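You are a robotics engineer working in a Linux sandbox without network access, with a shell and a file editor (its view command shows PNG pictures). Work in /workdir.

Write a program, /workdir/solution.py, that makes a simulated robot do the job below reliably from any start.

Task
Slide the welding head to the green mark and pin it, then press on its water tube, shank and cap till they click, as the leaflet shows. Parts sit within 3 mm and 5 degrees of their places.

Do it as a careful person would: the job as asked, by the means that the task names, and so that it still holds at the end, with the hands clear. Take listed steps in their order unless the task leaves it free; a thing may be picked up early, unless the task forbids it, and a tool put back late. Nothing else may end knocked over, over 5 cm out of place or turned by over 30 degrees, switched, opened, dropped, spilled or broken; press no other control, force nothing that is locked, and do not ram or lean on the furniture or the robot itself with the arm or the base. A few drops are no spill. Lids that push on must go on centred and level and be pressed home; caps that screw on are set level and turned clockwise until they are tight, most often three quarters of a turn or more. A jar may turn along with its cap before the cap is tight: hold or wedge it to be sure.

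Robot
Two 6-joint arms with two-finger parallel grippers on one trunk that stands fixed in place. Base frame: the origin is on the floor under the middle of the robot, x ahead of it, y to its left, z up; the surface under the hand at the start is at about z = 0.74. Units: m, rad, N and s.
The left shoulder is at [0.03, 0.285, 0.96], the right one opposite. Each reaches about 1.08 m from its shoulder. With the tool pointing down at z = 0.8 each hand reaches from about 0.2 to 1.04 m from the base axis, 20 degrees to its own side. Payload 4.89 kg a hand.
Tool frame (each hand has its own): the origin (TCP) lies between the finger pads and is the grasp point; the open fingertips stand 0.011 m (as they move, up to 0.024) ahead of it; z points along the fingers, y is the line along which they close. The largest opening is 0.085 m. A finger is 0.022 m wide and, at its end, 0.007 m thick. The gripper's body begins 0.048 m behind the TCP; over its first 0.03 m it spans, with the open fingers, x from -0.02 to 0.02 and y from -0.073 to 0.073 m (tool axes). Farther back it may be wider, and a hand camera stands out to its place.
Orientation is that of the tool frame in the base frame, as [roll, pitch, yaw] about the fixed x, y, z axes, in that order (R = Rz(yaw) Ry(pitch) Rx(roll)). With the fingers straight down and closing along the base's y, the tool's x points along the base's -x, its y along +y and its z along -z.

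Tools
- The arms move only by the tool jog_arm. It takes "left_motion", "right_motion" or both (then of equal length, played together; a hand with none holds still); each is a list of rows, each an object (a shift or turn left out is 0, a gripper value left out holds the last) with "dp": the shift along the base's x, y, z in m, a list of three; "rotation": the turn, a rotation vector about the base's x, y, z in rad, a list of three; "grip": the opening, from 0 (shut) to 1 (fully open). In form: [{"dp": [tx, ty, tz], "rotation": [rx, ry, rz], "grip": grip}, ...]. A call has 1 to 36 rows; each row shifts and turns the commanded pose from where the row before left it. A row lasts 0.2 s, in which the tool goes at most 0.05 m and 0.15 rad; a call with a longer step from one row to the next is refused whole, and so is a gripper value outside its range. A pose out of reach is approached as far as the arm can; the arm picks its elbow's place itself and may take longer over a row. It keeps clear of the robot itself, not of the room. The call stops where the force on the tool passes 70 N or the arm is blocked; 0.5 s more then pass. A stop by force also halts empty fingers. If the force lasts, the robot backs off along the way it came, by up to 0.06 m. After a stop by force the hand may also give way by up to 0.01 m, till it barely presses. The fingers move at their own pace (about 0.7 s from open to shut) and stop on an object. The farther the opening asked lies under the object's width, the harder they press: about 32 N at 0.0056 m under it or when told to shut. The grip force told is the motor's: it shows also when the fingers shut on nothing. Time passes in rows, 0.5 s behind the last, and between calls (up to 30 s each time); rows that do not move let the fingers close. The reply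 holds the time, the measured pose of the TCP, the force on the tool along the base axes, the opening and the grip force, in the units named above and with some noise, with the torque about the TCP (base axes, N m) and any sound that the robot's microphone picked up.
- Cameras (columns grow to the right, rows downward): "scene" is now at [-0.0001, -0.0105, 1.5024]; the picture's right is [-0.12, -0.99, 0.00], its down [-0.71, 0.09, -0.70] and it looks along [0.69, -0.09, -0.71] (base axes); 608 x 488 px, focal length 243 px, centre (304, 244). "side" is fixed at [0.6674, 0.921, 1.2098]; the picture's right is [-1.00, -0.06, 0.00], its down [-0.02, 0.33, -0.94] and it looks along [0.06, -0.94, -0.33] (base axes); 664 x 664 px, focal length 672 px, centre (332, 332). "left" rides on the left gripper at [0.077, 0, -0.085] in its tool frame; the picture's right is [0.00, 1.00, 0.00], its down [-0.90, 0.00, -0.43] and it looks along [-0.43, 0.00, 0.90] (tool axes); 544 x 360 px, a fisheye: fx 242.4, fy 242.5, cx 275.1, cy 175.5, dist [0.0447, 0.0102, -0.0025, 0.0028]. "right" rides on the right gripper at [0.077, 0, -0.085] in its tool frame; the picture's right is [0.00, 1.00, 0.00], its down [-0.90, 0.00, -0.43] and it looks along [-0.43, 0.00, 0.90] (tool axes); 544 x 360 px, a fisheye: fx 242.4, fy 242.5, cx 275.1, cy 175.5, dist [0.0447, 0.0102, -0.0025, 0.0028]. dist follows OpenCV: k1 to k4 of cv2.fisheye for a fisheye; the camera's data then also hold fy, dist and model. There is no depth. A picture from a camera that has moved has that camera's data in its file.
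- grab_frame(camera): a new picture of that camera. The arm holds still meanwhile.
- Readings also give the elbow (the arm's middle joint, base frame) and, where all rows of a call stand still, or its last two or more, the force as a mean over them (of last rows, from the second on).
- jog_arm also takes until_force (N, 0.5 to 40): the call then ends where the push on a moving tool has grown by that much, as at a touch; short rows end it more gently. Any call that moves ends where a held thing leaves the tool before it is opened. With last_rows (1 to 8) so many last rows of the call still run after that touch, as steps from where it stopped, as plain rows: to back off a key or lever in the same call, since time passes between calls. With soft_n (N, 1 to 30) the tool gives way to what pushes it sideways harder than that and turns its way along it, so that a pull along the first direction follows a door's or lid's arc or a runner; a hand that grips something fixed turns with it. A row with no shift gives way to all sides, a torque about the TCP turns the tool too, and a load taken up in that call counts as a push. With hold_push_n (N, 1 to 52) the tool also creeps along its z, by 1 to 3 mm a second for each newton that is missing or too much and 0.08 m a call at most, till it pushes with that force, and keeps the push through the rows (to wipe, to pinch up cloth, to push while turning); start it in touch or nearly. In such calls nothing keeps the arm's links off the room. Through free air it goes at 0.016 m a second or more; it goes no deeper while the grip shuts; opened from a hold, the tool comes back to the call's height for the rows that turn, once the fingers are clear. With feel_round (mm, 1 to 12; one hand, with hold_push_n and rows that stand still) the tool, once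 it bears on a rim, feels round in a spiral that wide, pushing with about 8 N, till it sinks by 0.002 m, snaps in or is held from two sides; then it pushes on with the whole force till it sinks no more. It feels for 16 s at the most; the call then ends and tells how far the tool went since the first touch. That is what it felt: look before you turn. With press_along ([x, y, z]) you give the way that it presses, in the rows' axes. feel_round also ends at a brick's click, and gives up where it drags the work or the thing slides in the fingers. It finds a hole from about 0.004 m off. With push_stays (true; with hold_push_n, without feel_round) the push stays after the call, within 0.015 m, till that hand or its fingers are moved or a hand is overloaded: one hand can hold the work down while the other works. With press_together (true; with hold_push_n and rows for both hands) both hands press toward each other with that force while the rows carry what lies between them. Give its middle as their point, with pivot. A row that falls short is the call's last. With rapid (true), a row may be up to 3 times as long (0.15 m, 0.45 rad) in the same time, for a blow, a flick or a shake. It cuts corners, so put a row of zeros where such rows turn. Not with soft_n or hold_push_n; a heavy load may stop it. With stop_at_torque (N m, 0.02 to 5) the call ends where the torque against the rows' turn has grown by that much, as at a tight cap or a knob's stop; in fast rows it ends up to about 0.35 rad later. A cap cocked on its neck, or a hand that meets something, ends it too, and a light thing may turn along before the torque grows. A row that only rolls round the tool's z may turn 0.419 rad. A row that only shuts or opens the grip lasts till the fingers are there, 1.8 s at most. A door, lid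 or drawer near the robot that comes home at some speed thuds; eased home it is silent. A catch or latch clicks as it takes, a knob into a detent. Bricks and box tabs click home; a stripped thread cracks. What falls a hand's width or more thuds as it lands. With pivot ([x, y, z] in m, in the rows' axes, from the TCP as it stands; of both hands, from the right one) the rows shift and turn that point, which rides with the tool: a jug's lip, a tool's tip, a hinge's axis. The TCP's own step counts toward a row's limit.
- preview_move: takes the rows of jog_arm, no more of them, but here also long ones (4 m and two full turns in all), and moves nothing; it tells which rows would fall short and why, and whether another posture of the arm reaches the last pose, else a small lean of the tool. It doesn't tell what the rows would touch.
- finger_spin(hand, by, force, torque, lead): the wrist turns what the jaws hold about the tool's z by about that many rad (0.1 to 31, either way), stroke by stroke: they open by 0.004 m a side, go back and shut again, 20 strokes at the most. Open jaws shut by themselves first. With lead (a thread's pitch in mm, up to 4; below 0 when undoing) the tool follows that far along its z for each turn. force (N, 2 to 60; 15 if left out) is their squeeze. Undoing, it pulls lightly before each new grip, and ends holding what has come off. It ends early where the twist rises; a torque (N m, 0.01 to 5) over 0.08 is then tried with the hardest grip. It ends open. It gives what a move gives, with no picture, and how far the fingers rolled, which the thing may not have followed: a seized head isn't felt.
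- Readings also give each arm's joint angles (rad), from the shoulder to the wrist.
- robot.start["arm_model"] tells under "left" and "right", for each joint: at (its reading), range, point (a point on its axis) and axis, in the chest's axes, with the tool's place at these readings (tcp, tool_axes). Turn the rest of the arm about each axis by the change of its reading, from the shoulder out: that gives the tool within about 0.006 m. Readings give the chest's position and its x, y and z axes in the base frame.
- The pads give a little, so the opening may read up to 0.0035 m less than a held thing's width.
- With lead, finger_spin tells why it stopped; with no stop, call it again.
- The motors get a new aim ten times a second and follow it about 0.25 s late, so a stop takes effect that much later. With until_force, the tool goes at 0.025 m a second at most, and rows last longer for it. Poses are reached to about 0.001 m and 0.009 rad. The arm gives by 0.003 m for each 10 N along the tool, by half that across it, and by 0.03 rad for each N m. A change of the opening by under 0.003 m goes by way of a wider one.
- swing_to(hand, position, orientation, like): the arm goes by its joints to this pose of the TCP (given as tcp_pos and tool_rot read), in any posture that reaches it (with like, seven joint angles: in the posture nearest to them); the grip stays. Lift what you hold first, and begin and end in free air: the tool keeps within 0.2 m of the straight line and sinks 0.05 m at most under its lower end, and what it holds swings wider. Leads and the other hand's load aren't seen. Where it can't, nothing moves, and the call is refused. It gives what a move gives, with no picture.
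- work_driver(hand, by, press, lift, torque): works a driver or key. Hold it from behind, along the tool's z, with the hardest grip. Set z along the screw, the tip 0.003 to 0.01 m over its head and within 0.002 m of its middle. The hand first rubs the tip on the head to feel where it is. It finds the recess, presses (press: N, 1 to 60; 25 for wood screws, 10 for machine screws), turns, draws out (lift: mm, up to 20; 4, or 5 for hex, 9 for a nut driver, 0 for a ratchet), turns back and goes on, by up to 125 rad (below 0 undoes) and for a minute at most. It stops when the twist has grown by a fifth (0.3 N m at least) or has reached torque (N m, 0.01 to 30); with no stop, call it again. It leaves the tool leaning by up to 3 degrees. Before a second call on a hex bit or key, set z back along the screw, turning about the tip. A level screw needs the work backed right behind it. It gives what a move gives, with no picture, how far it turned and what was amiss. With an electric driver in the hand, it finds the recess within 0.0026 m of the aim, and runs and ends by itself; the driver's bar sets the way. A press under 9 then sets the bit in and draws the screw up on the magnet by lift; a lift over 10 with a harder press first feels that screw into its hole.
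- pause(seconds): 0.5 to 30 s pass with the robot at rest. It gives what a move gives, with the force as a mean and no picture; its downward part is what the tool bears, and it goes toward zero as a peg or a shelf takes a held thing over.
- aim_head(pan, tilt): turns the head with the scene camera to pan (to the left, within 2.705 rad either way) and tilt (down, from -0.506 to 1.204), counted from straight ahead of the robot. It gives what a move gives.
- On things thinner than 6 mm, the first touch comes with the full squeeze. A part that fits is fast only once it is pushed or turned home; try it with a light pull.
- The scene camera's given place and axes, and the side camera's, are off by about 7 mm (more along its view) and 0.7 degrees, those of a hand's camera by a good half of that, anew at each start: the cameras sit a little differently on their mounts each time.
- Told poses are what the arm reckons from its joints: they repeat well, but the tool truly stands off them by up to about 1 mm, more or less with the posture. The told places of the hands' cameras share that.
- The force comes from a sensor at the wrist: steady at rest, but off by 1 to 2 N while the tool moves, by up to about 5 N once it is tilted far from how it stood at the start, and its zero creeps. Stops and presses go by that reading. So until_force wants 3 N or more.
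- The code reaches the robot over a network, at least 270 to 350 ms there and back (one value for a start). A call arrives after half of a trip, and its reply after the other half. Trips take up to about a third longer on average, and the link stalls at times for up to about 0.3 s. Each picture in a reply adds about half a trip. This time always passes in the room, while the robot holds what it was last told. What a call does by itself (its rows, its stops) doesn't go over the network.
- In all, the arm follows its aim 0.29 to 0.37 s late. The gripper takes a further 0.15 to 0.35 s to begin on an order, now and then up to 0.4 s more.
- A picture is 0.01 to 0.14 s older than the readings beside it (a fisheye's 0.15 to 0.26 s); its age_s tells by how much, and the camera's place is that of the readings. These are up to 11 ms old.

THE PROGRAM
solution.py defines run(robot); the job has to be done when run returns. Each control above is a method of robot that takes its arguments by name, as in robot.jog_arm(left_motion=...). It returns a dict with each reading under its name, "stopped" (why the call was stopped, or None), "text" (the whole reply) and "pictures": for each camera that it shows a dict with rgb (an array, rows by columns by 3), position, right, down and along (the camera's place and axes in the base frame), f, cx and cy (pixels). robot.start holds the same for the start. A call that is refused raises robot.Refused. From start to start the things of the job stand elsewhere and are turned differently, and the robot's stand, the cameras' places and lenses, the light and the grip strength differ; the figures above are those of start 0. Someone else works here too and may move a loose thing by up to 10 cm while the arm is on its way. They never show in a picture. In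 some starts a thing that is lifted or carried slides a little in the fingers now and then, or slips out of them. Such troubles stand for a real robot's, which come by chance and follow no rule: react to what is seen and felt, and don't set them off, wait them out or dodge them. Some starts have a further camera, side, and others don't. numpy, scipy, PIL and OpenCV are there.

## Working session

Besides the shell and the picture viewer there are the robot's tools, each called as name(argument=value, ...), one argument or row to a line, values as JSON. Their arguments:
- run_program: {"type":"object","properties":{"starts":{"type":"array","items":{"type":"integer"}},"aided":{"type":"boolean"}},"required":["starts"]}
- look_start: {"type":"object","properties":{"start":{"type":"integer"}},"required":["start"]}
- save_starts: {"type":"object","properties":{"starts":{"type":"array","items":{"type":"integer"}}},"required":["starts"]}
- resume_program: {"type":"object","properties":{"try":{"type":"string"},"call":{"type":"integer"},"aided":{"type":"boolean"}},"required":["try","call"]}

Start 0 reads:
time: 0.0
left_tcp_pos: [0.5312, 0.1796, 1.1551]
left_tool_rot: [-3.14, 0.0, -3.14]
left_force: [0.0, 0.0, 0.0]
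left_torque: [0.0, 0.0, 0.0]
left_grip_width: 0.0853
left_finger_force: 0.2
left_joint angles: [0.215, 0.047, 0.0, 1.492, 1.539, 1.569, 0.216]
left_elbow: [0.0779, 0.409, 1.385]
right_tcp_pos: [0.5504, -0.3168, 1.0706]
right_tool_rot: [3.14, 0.0, 3.142]
right_force: [0.0, 0.0, 0.0]
right_torque: [0.0, 0.0, 0.0]
right_grip_width: 0.0853
right_finger_force: 0.1
right_joint angles: [-0.065, -0.005, 0.0, 1.763, 1.756, 1.569, -0.065]
right_elbow: [0.058, -0.4129, 1.3851]
chest position: [0.0001, 0.0001, 0.9602]
chest axes: [[1.0, -0.0002, 0.0], [0.0002, 1.0, 0.0], [0.0, 0.0, 1.0]]
head pan, tilt: [-0.122, 0.796]
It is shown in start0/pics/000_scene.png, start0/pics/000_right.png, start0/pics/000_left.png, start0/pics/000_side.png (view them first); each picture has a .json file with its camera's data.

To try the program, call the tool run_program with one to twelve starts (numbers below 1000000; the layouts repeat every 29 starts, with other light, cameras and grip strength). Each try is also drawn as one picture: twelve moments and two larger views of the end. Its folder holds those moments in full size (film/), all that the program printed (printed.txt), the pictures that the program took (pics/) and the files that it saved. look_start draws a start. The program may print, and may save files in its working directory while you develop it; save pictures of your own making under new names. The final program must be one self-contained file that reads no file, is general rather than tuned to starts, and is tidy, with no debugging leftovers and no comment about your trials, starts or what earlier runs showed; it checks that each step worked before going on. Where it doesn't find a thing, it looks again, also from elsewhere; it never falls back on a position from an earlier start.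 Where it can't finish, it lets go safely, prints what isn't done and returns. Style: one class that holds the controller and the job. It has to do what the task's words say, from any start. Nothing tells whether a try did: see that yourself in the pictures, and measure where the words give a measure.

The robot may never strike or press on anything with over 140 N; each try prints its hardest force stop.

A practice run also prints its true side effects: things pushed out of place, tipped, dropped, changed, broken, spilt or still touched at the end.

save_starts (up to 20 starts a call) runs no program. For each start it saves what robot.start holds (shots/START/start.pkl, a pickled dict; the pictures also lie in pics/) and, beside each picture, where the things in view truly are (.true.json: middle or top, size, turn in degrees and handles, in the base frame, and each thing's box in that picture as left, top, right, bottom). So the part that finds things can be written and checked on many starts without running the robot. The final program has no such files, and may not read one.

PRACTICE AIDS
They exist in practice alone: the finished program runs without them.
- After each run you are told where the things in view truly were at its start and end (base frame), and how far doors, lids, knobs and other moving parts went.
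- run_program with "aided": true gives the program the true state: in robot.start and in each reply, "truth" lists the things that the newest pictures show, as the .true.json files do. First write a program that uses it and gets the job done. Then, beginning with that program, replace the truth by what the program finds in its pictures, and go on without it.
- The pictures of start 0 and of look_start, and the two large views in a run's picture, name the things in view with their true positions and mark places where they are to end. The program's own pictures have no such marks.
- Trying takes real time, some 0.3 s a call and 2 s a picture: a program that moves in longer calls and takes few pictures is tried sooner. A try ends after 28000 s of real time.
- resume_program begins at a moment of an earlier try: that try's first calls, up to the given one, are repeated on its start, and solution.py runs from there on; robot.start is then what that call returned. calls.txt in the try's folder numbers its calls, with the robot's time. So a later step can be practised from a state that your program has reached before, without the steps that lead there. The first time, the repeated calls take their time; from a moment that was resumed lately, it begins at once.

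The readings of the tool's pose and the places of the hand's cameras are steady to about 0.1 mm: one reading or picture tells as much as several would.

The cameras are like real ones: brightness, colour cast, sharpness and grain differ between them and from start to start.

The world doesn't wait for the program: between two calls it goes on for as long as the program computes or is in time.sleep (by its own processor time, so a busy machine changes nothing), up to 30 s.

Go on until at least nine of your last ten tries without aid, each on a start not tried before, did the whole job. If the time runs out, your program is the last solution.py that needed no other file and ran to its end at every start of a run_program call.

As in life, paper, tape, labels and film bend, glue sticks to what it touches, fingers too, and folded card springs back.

```bash
cd /workdir && ls -laR . | head -60 && cat start0/pics/*.json
```

```text
.:
total 16
drwxr-xr-x  4 agent agent 4096 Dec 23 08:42 .
drwxr-xr-x 22 root  root  4096 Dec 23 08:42 ..
drwxr-xr-x  2 agent agent 4096 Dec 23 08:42 pics
drwxr-xr-x  3 agent agent 4096 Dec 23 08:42 start0

./pics:
total 8
drwxr-xr-x 2 agent agent 4096 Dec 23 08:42 .
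drwxr-xr-x 4 agent agent 4096 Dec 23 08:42 ..

./start0:
total 12
drwxr-xr-x 3 agent agent 4096 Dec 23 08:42 .
drwxr-xr-x 4 agent agent 4096 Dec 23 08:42 ..
drwxr-xr-x 2 agent agent 4096 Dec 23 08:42 pics

./start0/pics:
total 1508
drwxr-xr-x 2 agent agent   4096 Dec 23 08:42 .
drwxr-xr-x 3 agent agent   4096 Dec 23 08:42 ..
-rw-r--r-- 1 agent agent    271 Jan  1  1970 000_left.json
-rw-r--r-- 1 agent agent 291610 Jan  1  1970 000_left.png
-rw-r--r-- 1 agent agent    273 Jan  1  1970 000_right.json
-rw-r--r-- 1 agent agent 289307 Jan  1  1970 000_right.png
-rw-r--r-- 1 agent agent    200 Jan  1  1970 000_scene.json
-rw-r--r-- 1 agent agent 460707 Jan  1  1970 000_scene.png
-rw-r--r-- 1 agent agent    197 Jan  1  1970 000_side.json
-rw-r--r-- 1 agent agent 469021 Jan  1  1970 000_side.png
{"position": [0.4542, 0.1794, 1.2395], "right": [-0.0012, 1.0, -0.0018], "down": [0.903, 0.0018, 0.4296], "along": [0.4296, -0.0011, -0.903], "f": 242.4, "cx": 275.1, "cy": 175.5, "fy": 242.5, "dist": [0.0447, 0.0102, -0.0025, 0.0028], "model": "fisheye", "age_s": 0.249}{"position": [0.4728, -0.3165, 1.1552], "right": [-0.0001, 1.0, 0.0008], "down": [0.9032, -0.0002, 0.4291], "along": [0.4291, 0.0008, -0.9032], "f": 242.4, "cx": 275.1, "cy": 175.5, "fy": 242.5, "dist": [0.0447, 0.0102, -0.0025, 0.0028], "model": "fisheye", "age_s": 0.188}{"position": [-0.0001, -0.0105, 1.5024], "right": [-0.1216, -0.9926, 0.0], "down": [-0.7087, 0.0869, -0.7001], "along": [0.6949, -0.0852, -0.714], "f": 242.7, "cx": 304.0, "cy": 244.0, "age_s": 0.121}{"position": [0.6674, 0.921, 1.2098], "right": [-0.9979, -0.0642, 0.0], "down": [-0.0214, 0.3321, -0.943], "along": [0.0605, -0.9411, -0.3328], "f": 672.2, "cx": 332.0, "cy": 332.0, "age_s": 0.107}
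```

View /workdir/start0/pics/000_scene.png

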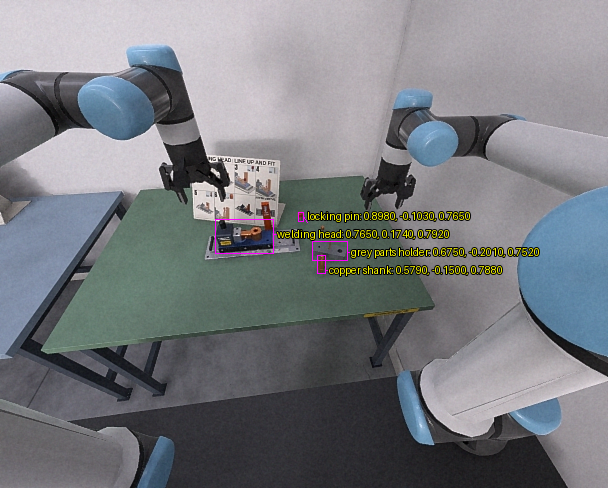

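View /workdir/start0/pics/000_right.png

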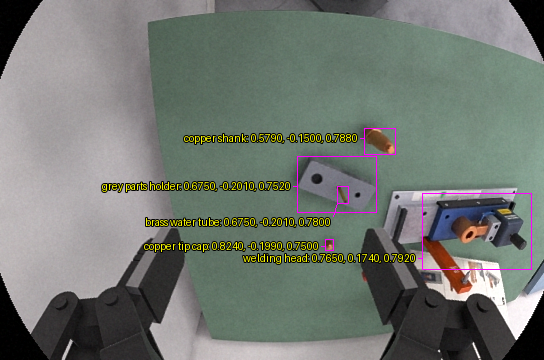

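View /workdir/start0/pics/000_left.png

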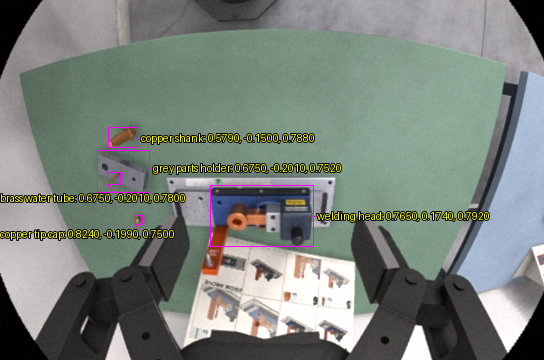

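View /workdir/start0/pics/000_side.png

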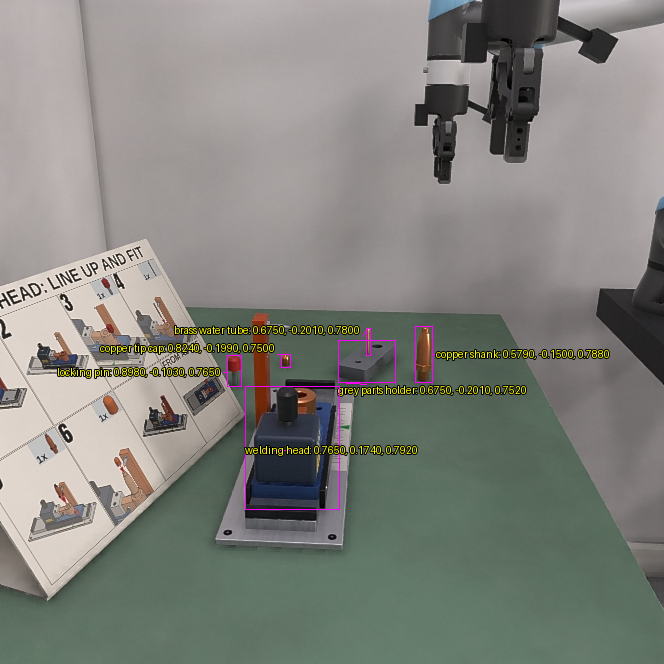

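save_starts(
  starts=[0,1,2,3,4,5,6,7,8,9,10,11,12,13,14,15,16,17,18,19],
)

```text
shots/0: start.pkl, pics/000_scene.true.json, pics/000_right.true.json, pics/000_left.true.json, pics/000_side.true.json
shots/1: start.pkl, pics/000_scene.true.json, pics/000_right.true.json, pics/000_left.true.json, pics/000_side.true.json
shots/2: start.pkl, pics/000_scene.true.json, pics/000_right.true.json, pics/000_left.true.json, pics/000_side.true.json
shots/3: start.pkl, pics/000_scene.true.json, pics/000_right.true.json, pics/000_left.true.json, pics/000_side.true.json
shots/4: start.pkl, pics/000_scene.true.json, pics/000_right.true.json, pics/000_left.true.json, pics/000_side.true.json
shots/5: start.pkl, pics/000_scene.true.json, pics/000_right.true.json, pics/000_left.true.json, pics/000_side.true.json
shots/6: start.pkl, pics/000_scene.true.json, pics/000_right.true.json, pics/000_left.true.json, pics/000_side.true.json
shots/7: start.pkl, pics/000_scene.true.json, pics/000_right.true.json, pics/000_left.true.json, pics/000_side.true.json
shots/8: start.pkl, pics/000_scene.true.json, pics/000_right.true.json, pics/000_left.true.json, pics/000_side.true.json
shots/9: start.pkl, pics/000_scene.true.json, pics/000_right.true.json, pics/000_left.true.json, pics/000_side.true.json
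shots/10: start.pkl, pics/000_scene.true.json, pics/000_right.true.json, pics/000_left.true.json, pics/000_side.true.json
shots/11: start.pkl, pics/000_scene.true.json, pics/000_right.true.json, pics/000_left.true.json, pics/000_side.true.json
shots/12: start.pkl, pics/000_scene.true.json, pics/000_right.true.json, pics/000_left.true.json, pics/000_side.true.json
shots/13: start.pkl, pics/000_scene.true.json, pics/000_right.true.json, pics/000_left.true.json, pics/000_side.true.json
shots/14: start.pkl, pics/000_scene.true.json, pics/000_right.true.json, pics/000_left.true.json, pics/000_side.true.json
shots/15: start.pkl, pics/000_scene.true.json, pics/000_right.true.json, pics/000_left.true.json, pics/000_side.true.json
shots/16: start.pkl, pics/000_scene.true.json, pics/000_right.true.json, pics/000_left.true.json, pics/000_side.true.json
shots/17: start.pkl, pics/000_scene.true.json, pics/000_right.true.json, pics/000_left.true.json, pics/000_side.true.json
shots/18: start.pkl, pics/000_scene.true.json, pics/000_right.true.json, pics/000_left.true.json, pics/000_side.true.json
shots/19: start.pkl, pics/000_scene.true.json, pics/000_right.true.json, pics/000_left.true.json, pics/000_side.true.json
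```

```bash
cd /workdir && nproc && free -g && python3 -c "import cv2, numpy, scipy, sys; print(cv2.__version__, numpy.__version__, scipy.__version__, sys.version)"; pip list 2>/dev/null | head -50
```

```text
2
               total        used        free      shared  buff/cache   available
Mem:               3           0           3           0           0           3
Swap:              0           0           0
4.12.0 2.3.5 1.16.1 3.13.15 (main, Aug  5 2026, 12:25:43) [GCC 15.3.0]
```

save_starts(
  starts=[20,21,22,23,24,25,26,27,28],
)

```text
shots/20: start.pkl, pics/000_scene.true.json, pics/000_right.true.json, pics/000_left.true.json, pics/000_side.true.json
shots/21: start.pkl, pics/000_scene.true.json, pics/000_right.true.json, pics/000_left.true.json, pics/000_side.true.json
shots/22: start.pkl, pics/000_scene.true.json, pics/000_right.true.json, pics/000_left.true.json, pics/000_side.true.json
shots/23: start.pkl, pics/000_scene.true.json, pics/000_right.true.json, pics/000_left.true.json, pics/000_side.true.json
shots/24: start.pkl, pics/000_scene.true.json, pics/000_right.true.json, pics/000_left.true.json, pics/000_side.true.json
shots/25: start.pkl, pics/000_scene.true.json, pics/000_right.true.json, pics/000_left.true.json, pics/000_side.true.json
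shots/26: start.pkl, pics/000_scene.true.json, pics/000_right.true.json, pics/000_left.true.json, pics/000_side.true.json
shots/27: start.pkl, pics/000_scene.true.json, pics/000_right.true.json, pics/000_left.true.json, pics/000_side.true.json
shots/28: start.pkl, pics/000_scene.true.json, pics/000_right.true.json, pics/000_left.true.json, pics/000_side.true.json
```

```bash
cd /workdir && ls shots/0 shots/0/pics && for f in shots/0/pics/*.true.json; do echo $f; cat $f; echo; done; python3 -c "
import pickle
d=pickle.load(open('shots/0/start.pkl','rb'))
for k,v in d.items():
    if k=='pictures':
        for c,p in v.items(): print(c,{a:(b if a!='rgb' else b.shape) for a,b in p.items()})
    else: print(k,':',v)
"
```

```text
shots/0:
pics
start.pkl

shots/0/pics:
000_left.json
000_left.png
000_left.true.json
000_right.json
000_right.png
000_right.true.json
000_scene.json
000_scene.png
000_scene.true.json
000_side.json
000_side.png
000_side.true.json
shots/0/pics/000_left.true.json
{"time_s": 0.0, "things": [{"name": "locking pin", "centre": [0.898, -0.103, 0.765], "size": [0.023, 0.023, 0.051], "yaw": 140.0, "tilt": 0, "foot_top_z": [0.74, 0.791]}, {"name": "brass water tube", "centre": [0.675, -0.201, 0.78], "size": [0.006, 0.006, 0.068], "yaw": -112.0, "tilt": 0, "foot_top_z": [0.746, 0.814], "box": [107, 172, 120, 184]}, {"name": "copper shank", "centre": [0.579, -0.15, 0.788], "size": [0.027, 0.031, 0.097], "yaw": -9.0, "tilt": 0, "foot_top_z": [0.74, 0.837], "box": [108, 127, 137, 147]}, {"name": "copper tip cap", "centre": [0.824, -0.199, 0.75], "size": [0.016, 0.016, 0.02], "yaw": 11.0, "tilt": 0, "foot_top_z": [0.74, 0.76], "box": [135, 215, 142, 224]}, {"name": "grey parts holder", "centre": [0.675, -0.201, 0.752], "size": [0.14, 0.056, 0.025], "yaw": -112.0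, "tilt": 0, "foot_top_z": [0.74, 0.765], "box": [97, 150, 149, 192]}, {"name": "welding head", "centre": [0.765, 0.174, 0.792], "handles": [[0.765, 0.225, 0.868]], "moves": "slides", "axis": [0.0, -1.0, 0.0], "now": 0.0, "shut_open": [0.0, 0.05], "box": [210, 185, 313, 246]}]}
shots/0/pics/000_right.true.json
{"time_s": 0.0, "things": [{"name": "locking pin", "centre": [0.898, -0.103, 0.765], "size": [0.023, 0.023, 0.051], "yaw": 140.0, "tilt": 0, "foot_top_z": [0.74, 0.791]}, {"name": "brass water tube", "centre": [0.675, -0.201, 0.78], "size": [0.006, 0.006, 0.068], "yaw": -112.0, "tilt": 0, "foot_top_z": [0.746, 0.814], "box": [337, 186, 348, 203]}, {"name": "copper shank", "centre": [0.579, -0.15, 0.788], "size": [0.027, 0.031, 0.097], "yaw": -9.0, "tilt": 0, "foot_top_z": [0.74, 0.837], "box": [364, 128, 395, 154]}, {"name": "copper tip cap", "centre": [0.824, -0.199, 0.75], "size": [0.016, 0.016, 0.02], "yaw": 11.0, "tilt": 0, "foot_top_z": [0.74, 0.76], "box": [325, 239, 333, 250]}, {"name": "grey parts holder", "centre": [0.675, -0.201, 0.752], "size": [0.14, 0.056, 0.025], "yaw": -112.0, "tilt": 0, "foot_top_z": [0.74, 0.765], "box": [297, 156, 376, 212]}, {"name": "welding head", "centre": [0.765, 0.174, 0.792], "handles": [[0.765, 0.225, 0.868]], "moves": "slides", "axis": [0.0, -1.0, 0.0], "now": 0.0, "shut_open": [0.0, 0.05], "box": [422, 193, 531, 269]}]}
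shots/0/pics/000_scene.true.json
{"time_s": 0.0, "things": [{"name": "locking pin", "centre": [0.898, -0.103, 0.765], "size": [0.023, 0.023, 0.051], "yaw": 140.0, "tilt": 0, "foot_top_z": [0.74, 0.791], "box": [298, 212, 303, 221]}, {"name": "brass water tube", "centre": [0.675, -0.201, 0.78], "size": [0.006, 0.006, 0.068], "yaw": -112.0, "tilt": 0, "foot_top_z": [0.746, 0.814]}, {"name": "copper shank", "centre": [0.579, -0.15, 0.788], "size": [0.027, 0.031, 0.097], "yaw": -9.0, "tilt": 0, "foot_top_z": [0.74, 0.837], "box": [317, 255, 325, 273]}, {"name": "copper tip cap", "centre": [0.824, -0.199, 0.75], "size": [0.016, 0.016, 0.02], "yaw": 11.0, "tilt": 0, "foot_top_z": [0.74, 0.76]}, {"name": "grey parts holder", "centre": [0.675, -0.201, 0.752], "size": [0.14, 0.056, 0.025], "yaw": -112.0, "tilt": 0, "foot_top_z": [0.74, 0.765], "box": [312, 241, 347, 260]}, {"name": "welding head", "centre": [0.765, 0.174, 0.792], "handles": [[0.765, 0.225, 0.868]], "moves": "slides", "axis": [0.0, -1.0, 0.0], "now": 0.0, "shut_open": [0.0, 0.05], "box": [215, 219, 273, 253]}]}
shots/0/pics/000_side.true.json
{"time_s": 0.0, "things": [{"name": "locking pin", "centre": [0.898, -0.103, 0.765], "size": [0.023, 0.023, 0.051], "yaw": 140.0, "tilt": 0, "foot_top_z": [0.74, 0.791], "box": [227, 355, 241, 386]}, {"name": "brass water tube", "centre": [0.675, -0.201, 0.78], "size": [0.006, 0.006, 0.068], "yaw": -112.0, "tilt": 0, "foot_top_z": [0.746, 0.814], "box": [366, 328, 370, 355]}, {"name": "copper shank", "centre": [0.579, -0.15, 0.788], "size": [0.027, 0.031, 0.097], "yaw": -9.0, "tilt": 0, "foot_top_z": [0.74, 0.837], "box": [415, 326, 432, 382]}, {"name": "copper tip cap", "centre": [0.824, -0.199, 0.75], "size": [0.016, 0.016, 0.02], "yaw": 11.0, "tilt": 0, "foot_top_z": [0.74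, 0.76], "box": [281, 354, 290, 367]}, {"name": "grey parts holder", "centre": [0.675, -0.201, 0.752], "size": [0.14, 0.056, 0.025], "yaw": -112.0, "tilt": 0, "foot_top_z": [0.74, 0.765], "box": [338, 340, 395, 382]}, {"name": "welding head", "centre": [0.765, 0.174, 0.792], "handles": [[0.765, 0.225, 0.868]], "moves": "slides", "axis": [0.0, -1.0, 0.0], "now": 0.0, "shut_open": [0.0, 0.05], "box": [245, 386, 339, 509]}]}
stopped : None
text : time: 0.0
left_tcp_pos: [0.5312, 0.1796, 1.1551]
left_tool_rot: [-3.14, 0.0, -3.14]
left_force: [0.0, 0.0, 0.0]
left_torque: [0.0, 0.0, 0.0]
left_grip_width: 0.0853
left_finger_force: 0.2
left_joint angles: [0.215, 0.047, 0.0, 1.492, 1.539, 1.569, 0.216]
left_elbow: [0.0779, 0.409, 1.385]
right_tcp_pos: [0.5504, -0.3168, 1.0706]
right_tool_rot: [3.14, 0.0, 3.142]
right_force: [0.0, 0.0, 0.0]
right_torque: [0.0, 0.0, 0.0]
right_grip_width: 0.0853
right_finger_force: 0.1
right_joint angles: [-0.065, -0.005, 0.0, 1.763, 1.756, 1.569, -0.065]
right_elbow: [0.058, -0.4129, 1.3851]
chest position: [0.0001, 0.0001, 0.9602]
chest axes: [[1.0, -0.0002, 0.0], [0.0002, 1.0, 0.0], [0.0, 0.0, 1.0]]
head pan, tilt: [-0.122, 0.796]
time : 0.0
left_tcp_pos : [0.5312, 0.1796, 1.1551]
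left_tool_rot : [-3.14, 0.0, -3.14]
left_force : [0.0, 0.0, 0.0]
left_torque : [0.0, 0.0, 0.0]
left_grip_width : 0.0853
left_finger_force : 0.2
left_joint angles : [0.215, 0.047, 0.0, 1.492, 1.539, 1.569, 0.216]
left_elbow : [0.0779, 0.409, 1.385]
right_tcp_pos : [0.5504, -0.3168, 1.0706]
right_tool_rot : [3.14, 0.0, 3.142]
right_force : [0.0, 0.0, 0.0]
right_torque : [0.0, 0.0, 0.0]
right_grip_width : 0.0853
right_finger_force : 0.1
right_joint angles : [-0.065, -0.005, 0.0, 1.763, 1.756, 1.569, -0.065]
right_elbow : [0.058, -0.4129, 1.3851]
chest position : [0.0001, 0.0001, 0.9602]
chest axes : [[1.0, -0.0002, 0.0], [0.0002, 1.0, 0.0], [0.0, 0.0, 1.0]]
head pan, tilt : [-0.122, 0.796]
scene {'position': array([-1.0000e-04, -1.0500e-02,  1.5024e+00]), 'right': array([-0.1216, -0.9926,  0.    ]), 'down': array([-0.7087,  0.0869, -0.7001]), 'along': array([ 0.6949, -0.0852, -0.714 ]), 'f': 242.7, 'cx': 304.0, 'cy': 244.0, 'age_s': 0.121, 'rgb': (488, 608, 3)}
right {'position': array([ 0.4728, -0.3165,  1.1552]), 'right': array([-1.e-04,  1.e+00,  8.e-04]), 'down': array([ 9.032e-01, -2.000e-04,  4.291e-01]), 'along': array([ 4.291e-01,  8.000e-04, -9.032e-01]), 'f': 242.4, 'cx': 275.1, 'cy': 175.5, 'fy': 242.5, 'dist': array([ 0.0447,  0.0102, -0.0025,  0.0028]), 'model': 'fisheye', 'age_s': 0.188, 'rgb': (360, 544, 3)}
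left {'position': array([0.4542, 0.1794, 1.2395]), 'right': array([-0.0012,  1.    , -0.0018]), 'down': array([0.903 , 0.0018, 0.4296]), 'along': array([ 0.4296, -0.0011, -0.903 ]), 'f': 242.4, 'cx': 275.1, 'cy': 175.5, 'fy': 242.5, 'dist': array([ 0.0447,  0.0102, -0.0025,  0.0028]), 'model': 'fisheye', 'age_s': 0.249, 'rgb': (360, 544, 3)}
side {'position': array([0.6674, 0.921 , 1.2098]), 'right': array([-0.9979, -0.0642,  0.    ]), 'down': array([-0.0214,  0.3321, -0.943 ]), 'along': array([ 0.0605, -0.9411, -0.3328]), 'f': 672.2, 'cx': 332.0, 'cy': 332.0, 'age_s': 0.107, 'rgb': (664, 664, 3)}
arm_model : {'left': {'at': [0.2145, 0.04643, 0.0, 1.49261, 1.53938, 1.5694, 0.21572], 'range': [[-2.96706, 2.96706], [-1.65806, 1.95477], [0.0, 0.0], [0.03491, 2.86234], [-1.15192, 4.76475], [-2.96706, 2.96706], [-3.05433, 3.05433]], 'point': [[0.06, 0.42, 0.0], [0.0306, 0.2852, 0.0], [0.0306, 0.2852, 0.0], [0.0778, 0.409, 0.4245], [0.4606, 0.3256, 0.437], [0.4336, 0.2015, 0.437], [0.5313, 0.18, 0.337]], 'axis': [[0.0, 0.0, -1.0], [0.2129, 0.9771, 0.0], [0.0, 0.0, 0.0], [0.2129, 0.9771, 0.0], [-0.2129, -0.9771, 0.0], [0.9771, -0.2129, 0.0004], [-0.0001, 0.0014, 1.0]], 'slides': [False, False, False, False, False, False, False], 'tcp': [0.5313, 0.1798, 0.195], 'tool_axes': [[-1.0, -0.0012, -0.0001], [-0.0012, 1.0, -0.0014], [0.0001, -0.0014, -1.0]]}, 'right': {'at': [-0.06388, -0.00576, 0.0, 1.76243, 1.75615, 1.56957, -0.06388], 'range': [[-2.96706, 2.96706], [-1.65806, 1.95477], [0.0, 0.0], [0.03491, 2.86234], [-1.15192, 4.76475], [-2.96706, 2.96706], [-3.05433, 3.05433]], 'point': [[0.06, -0.42, 0.0], [0.0688, -0.2823, 0.0], [0.0688, -0.2823, 0.0], [0.058, -0.4129, 0.425], [0.4425, -0.4375, 0.3526], [0.4506, -0.3107, 0.3526], [0.5503, -0.317, 0.2525]], 'axis': [[0.0, 0.0, 1.0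], [0.0639, 0.998, 0.0], [0.0, 0.0, 0.0], [0.0639, 0.998, 0.0], [-0.0639, -0.998, 0.0], [-0.998, 0.0639, 0.0004], [-0.0003, 0.0012, -1.0]], 'slides': [False, False, False, False, False, False, False], 'tcp': [0.5503, -0.3168, 0.1105], 'tool_axes': [[-1.0, 0.0, 0.0003], [0.0, 1.0, 0.0012], [-0.0003, 0.0012, -1.0]]}}
```

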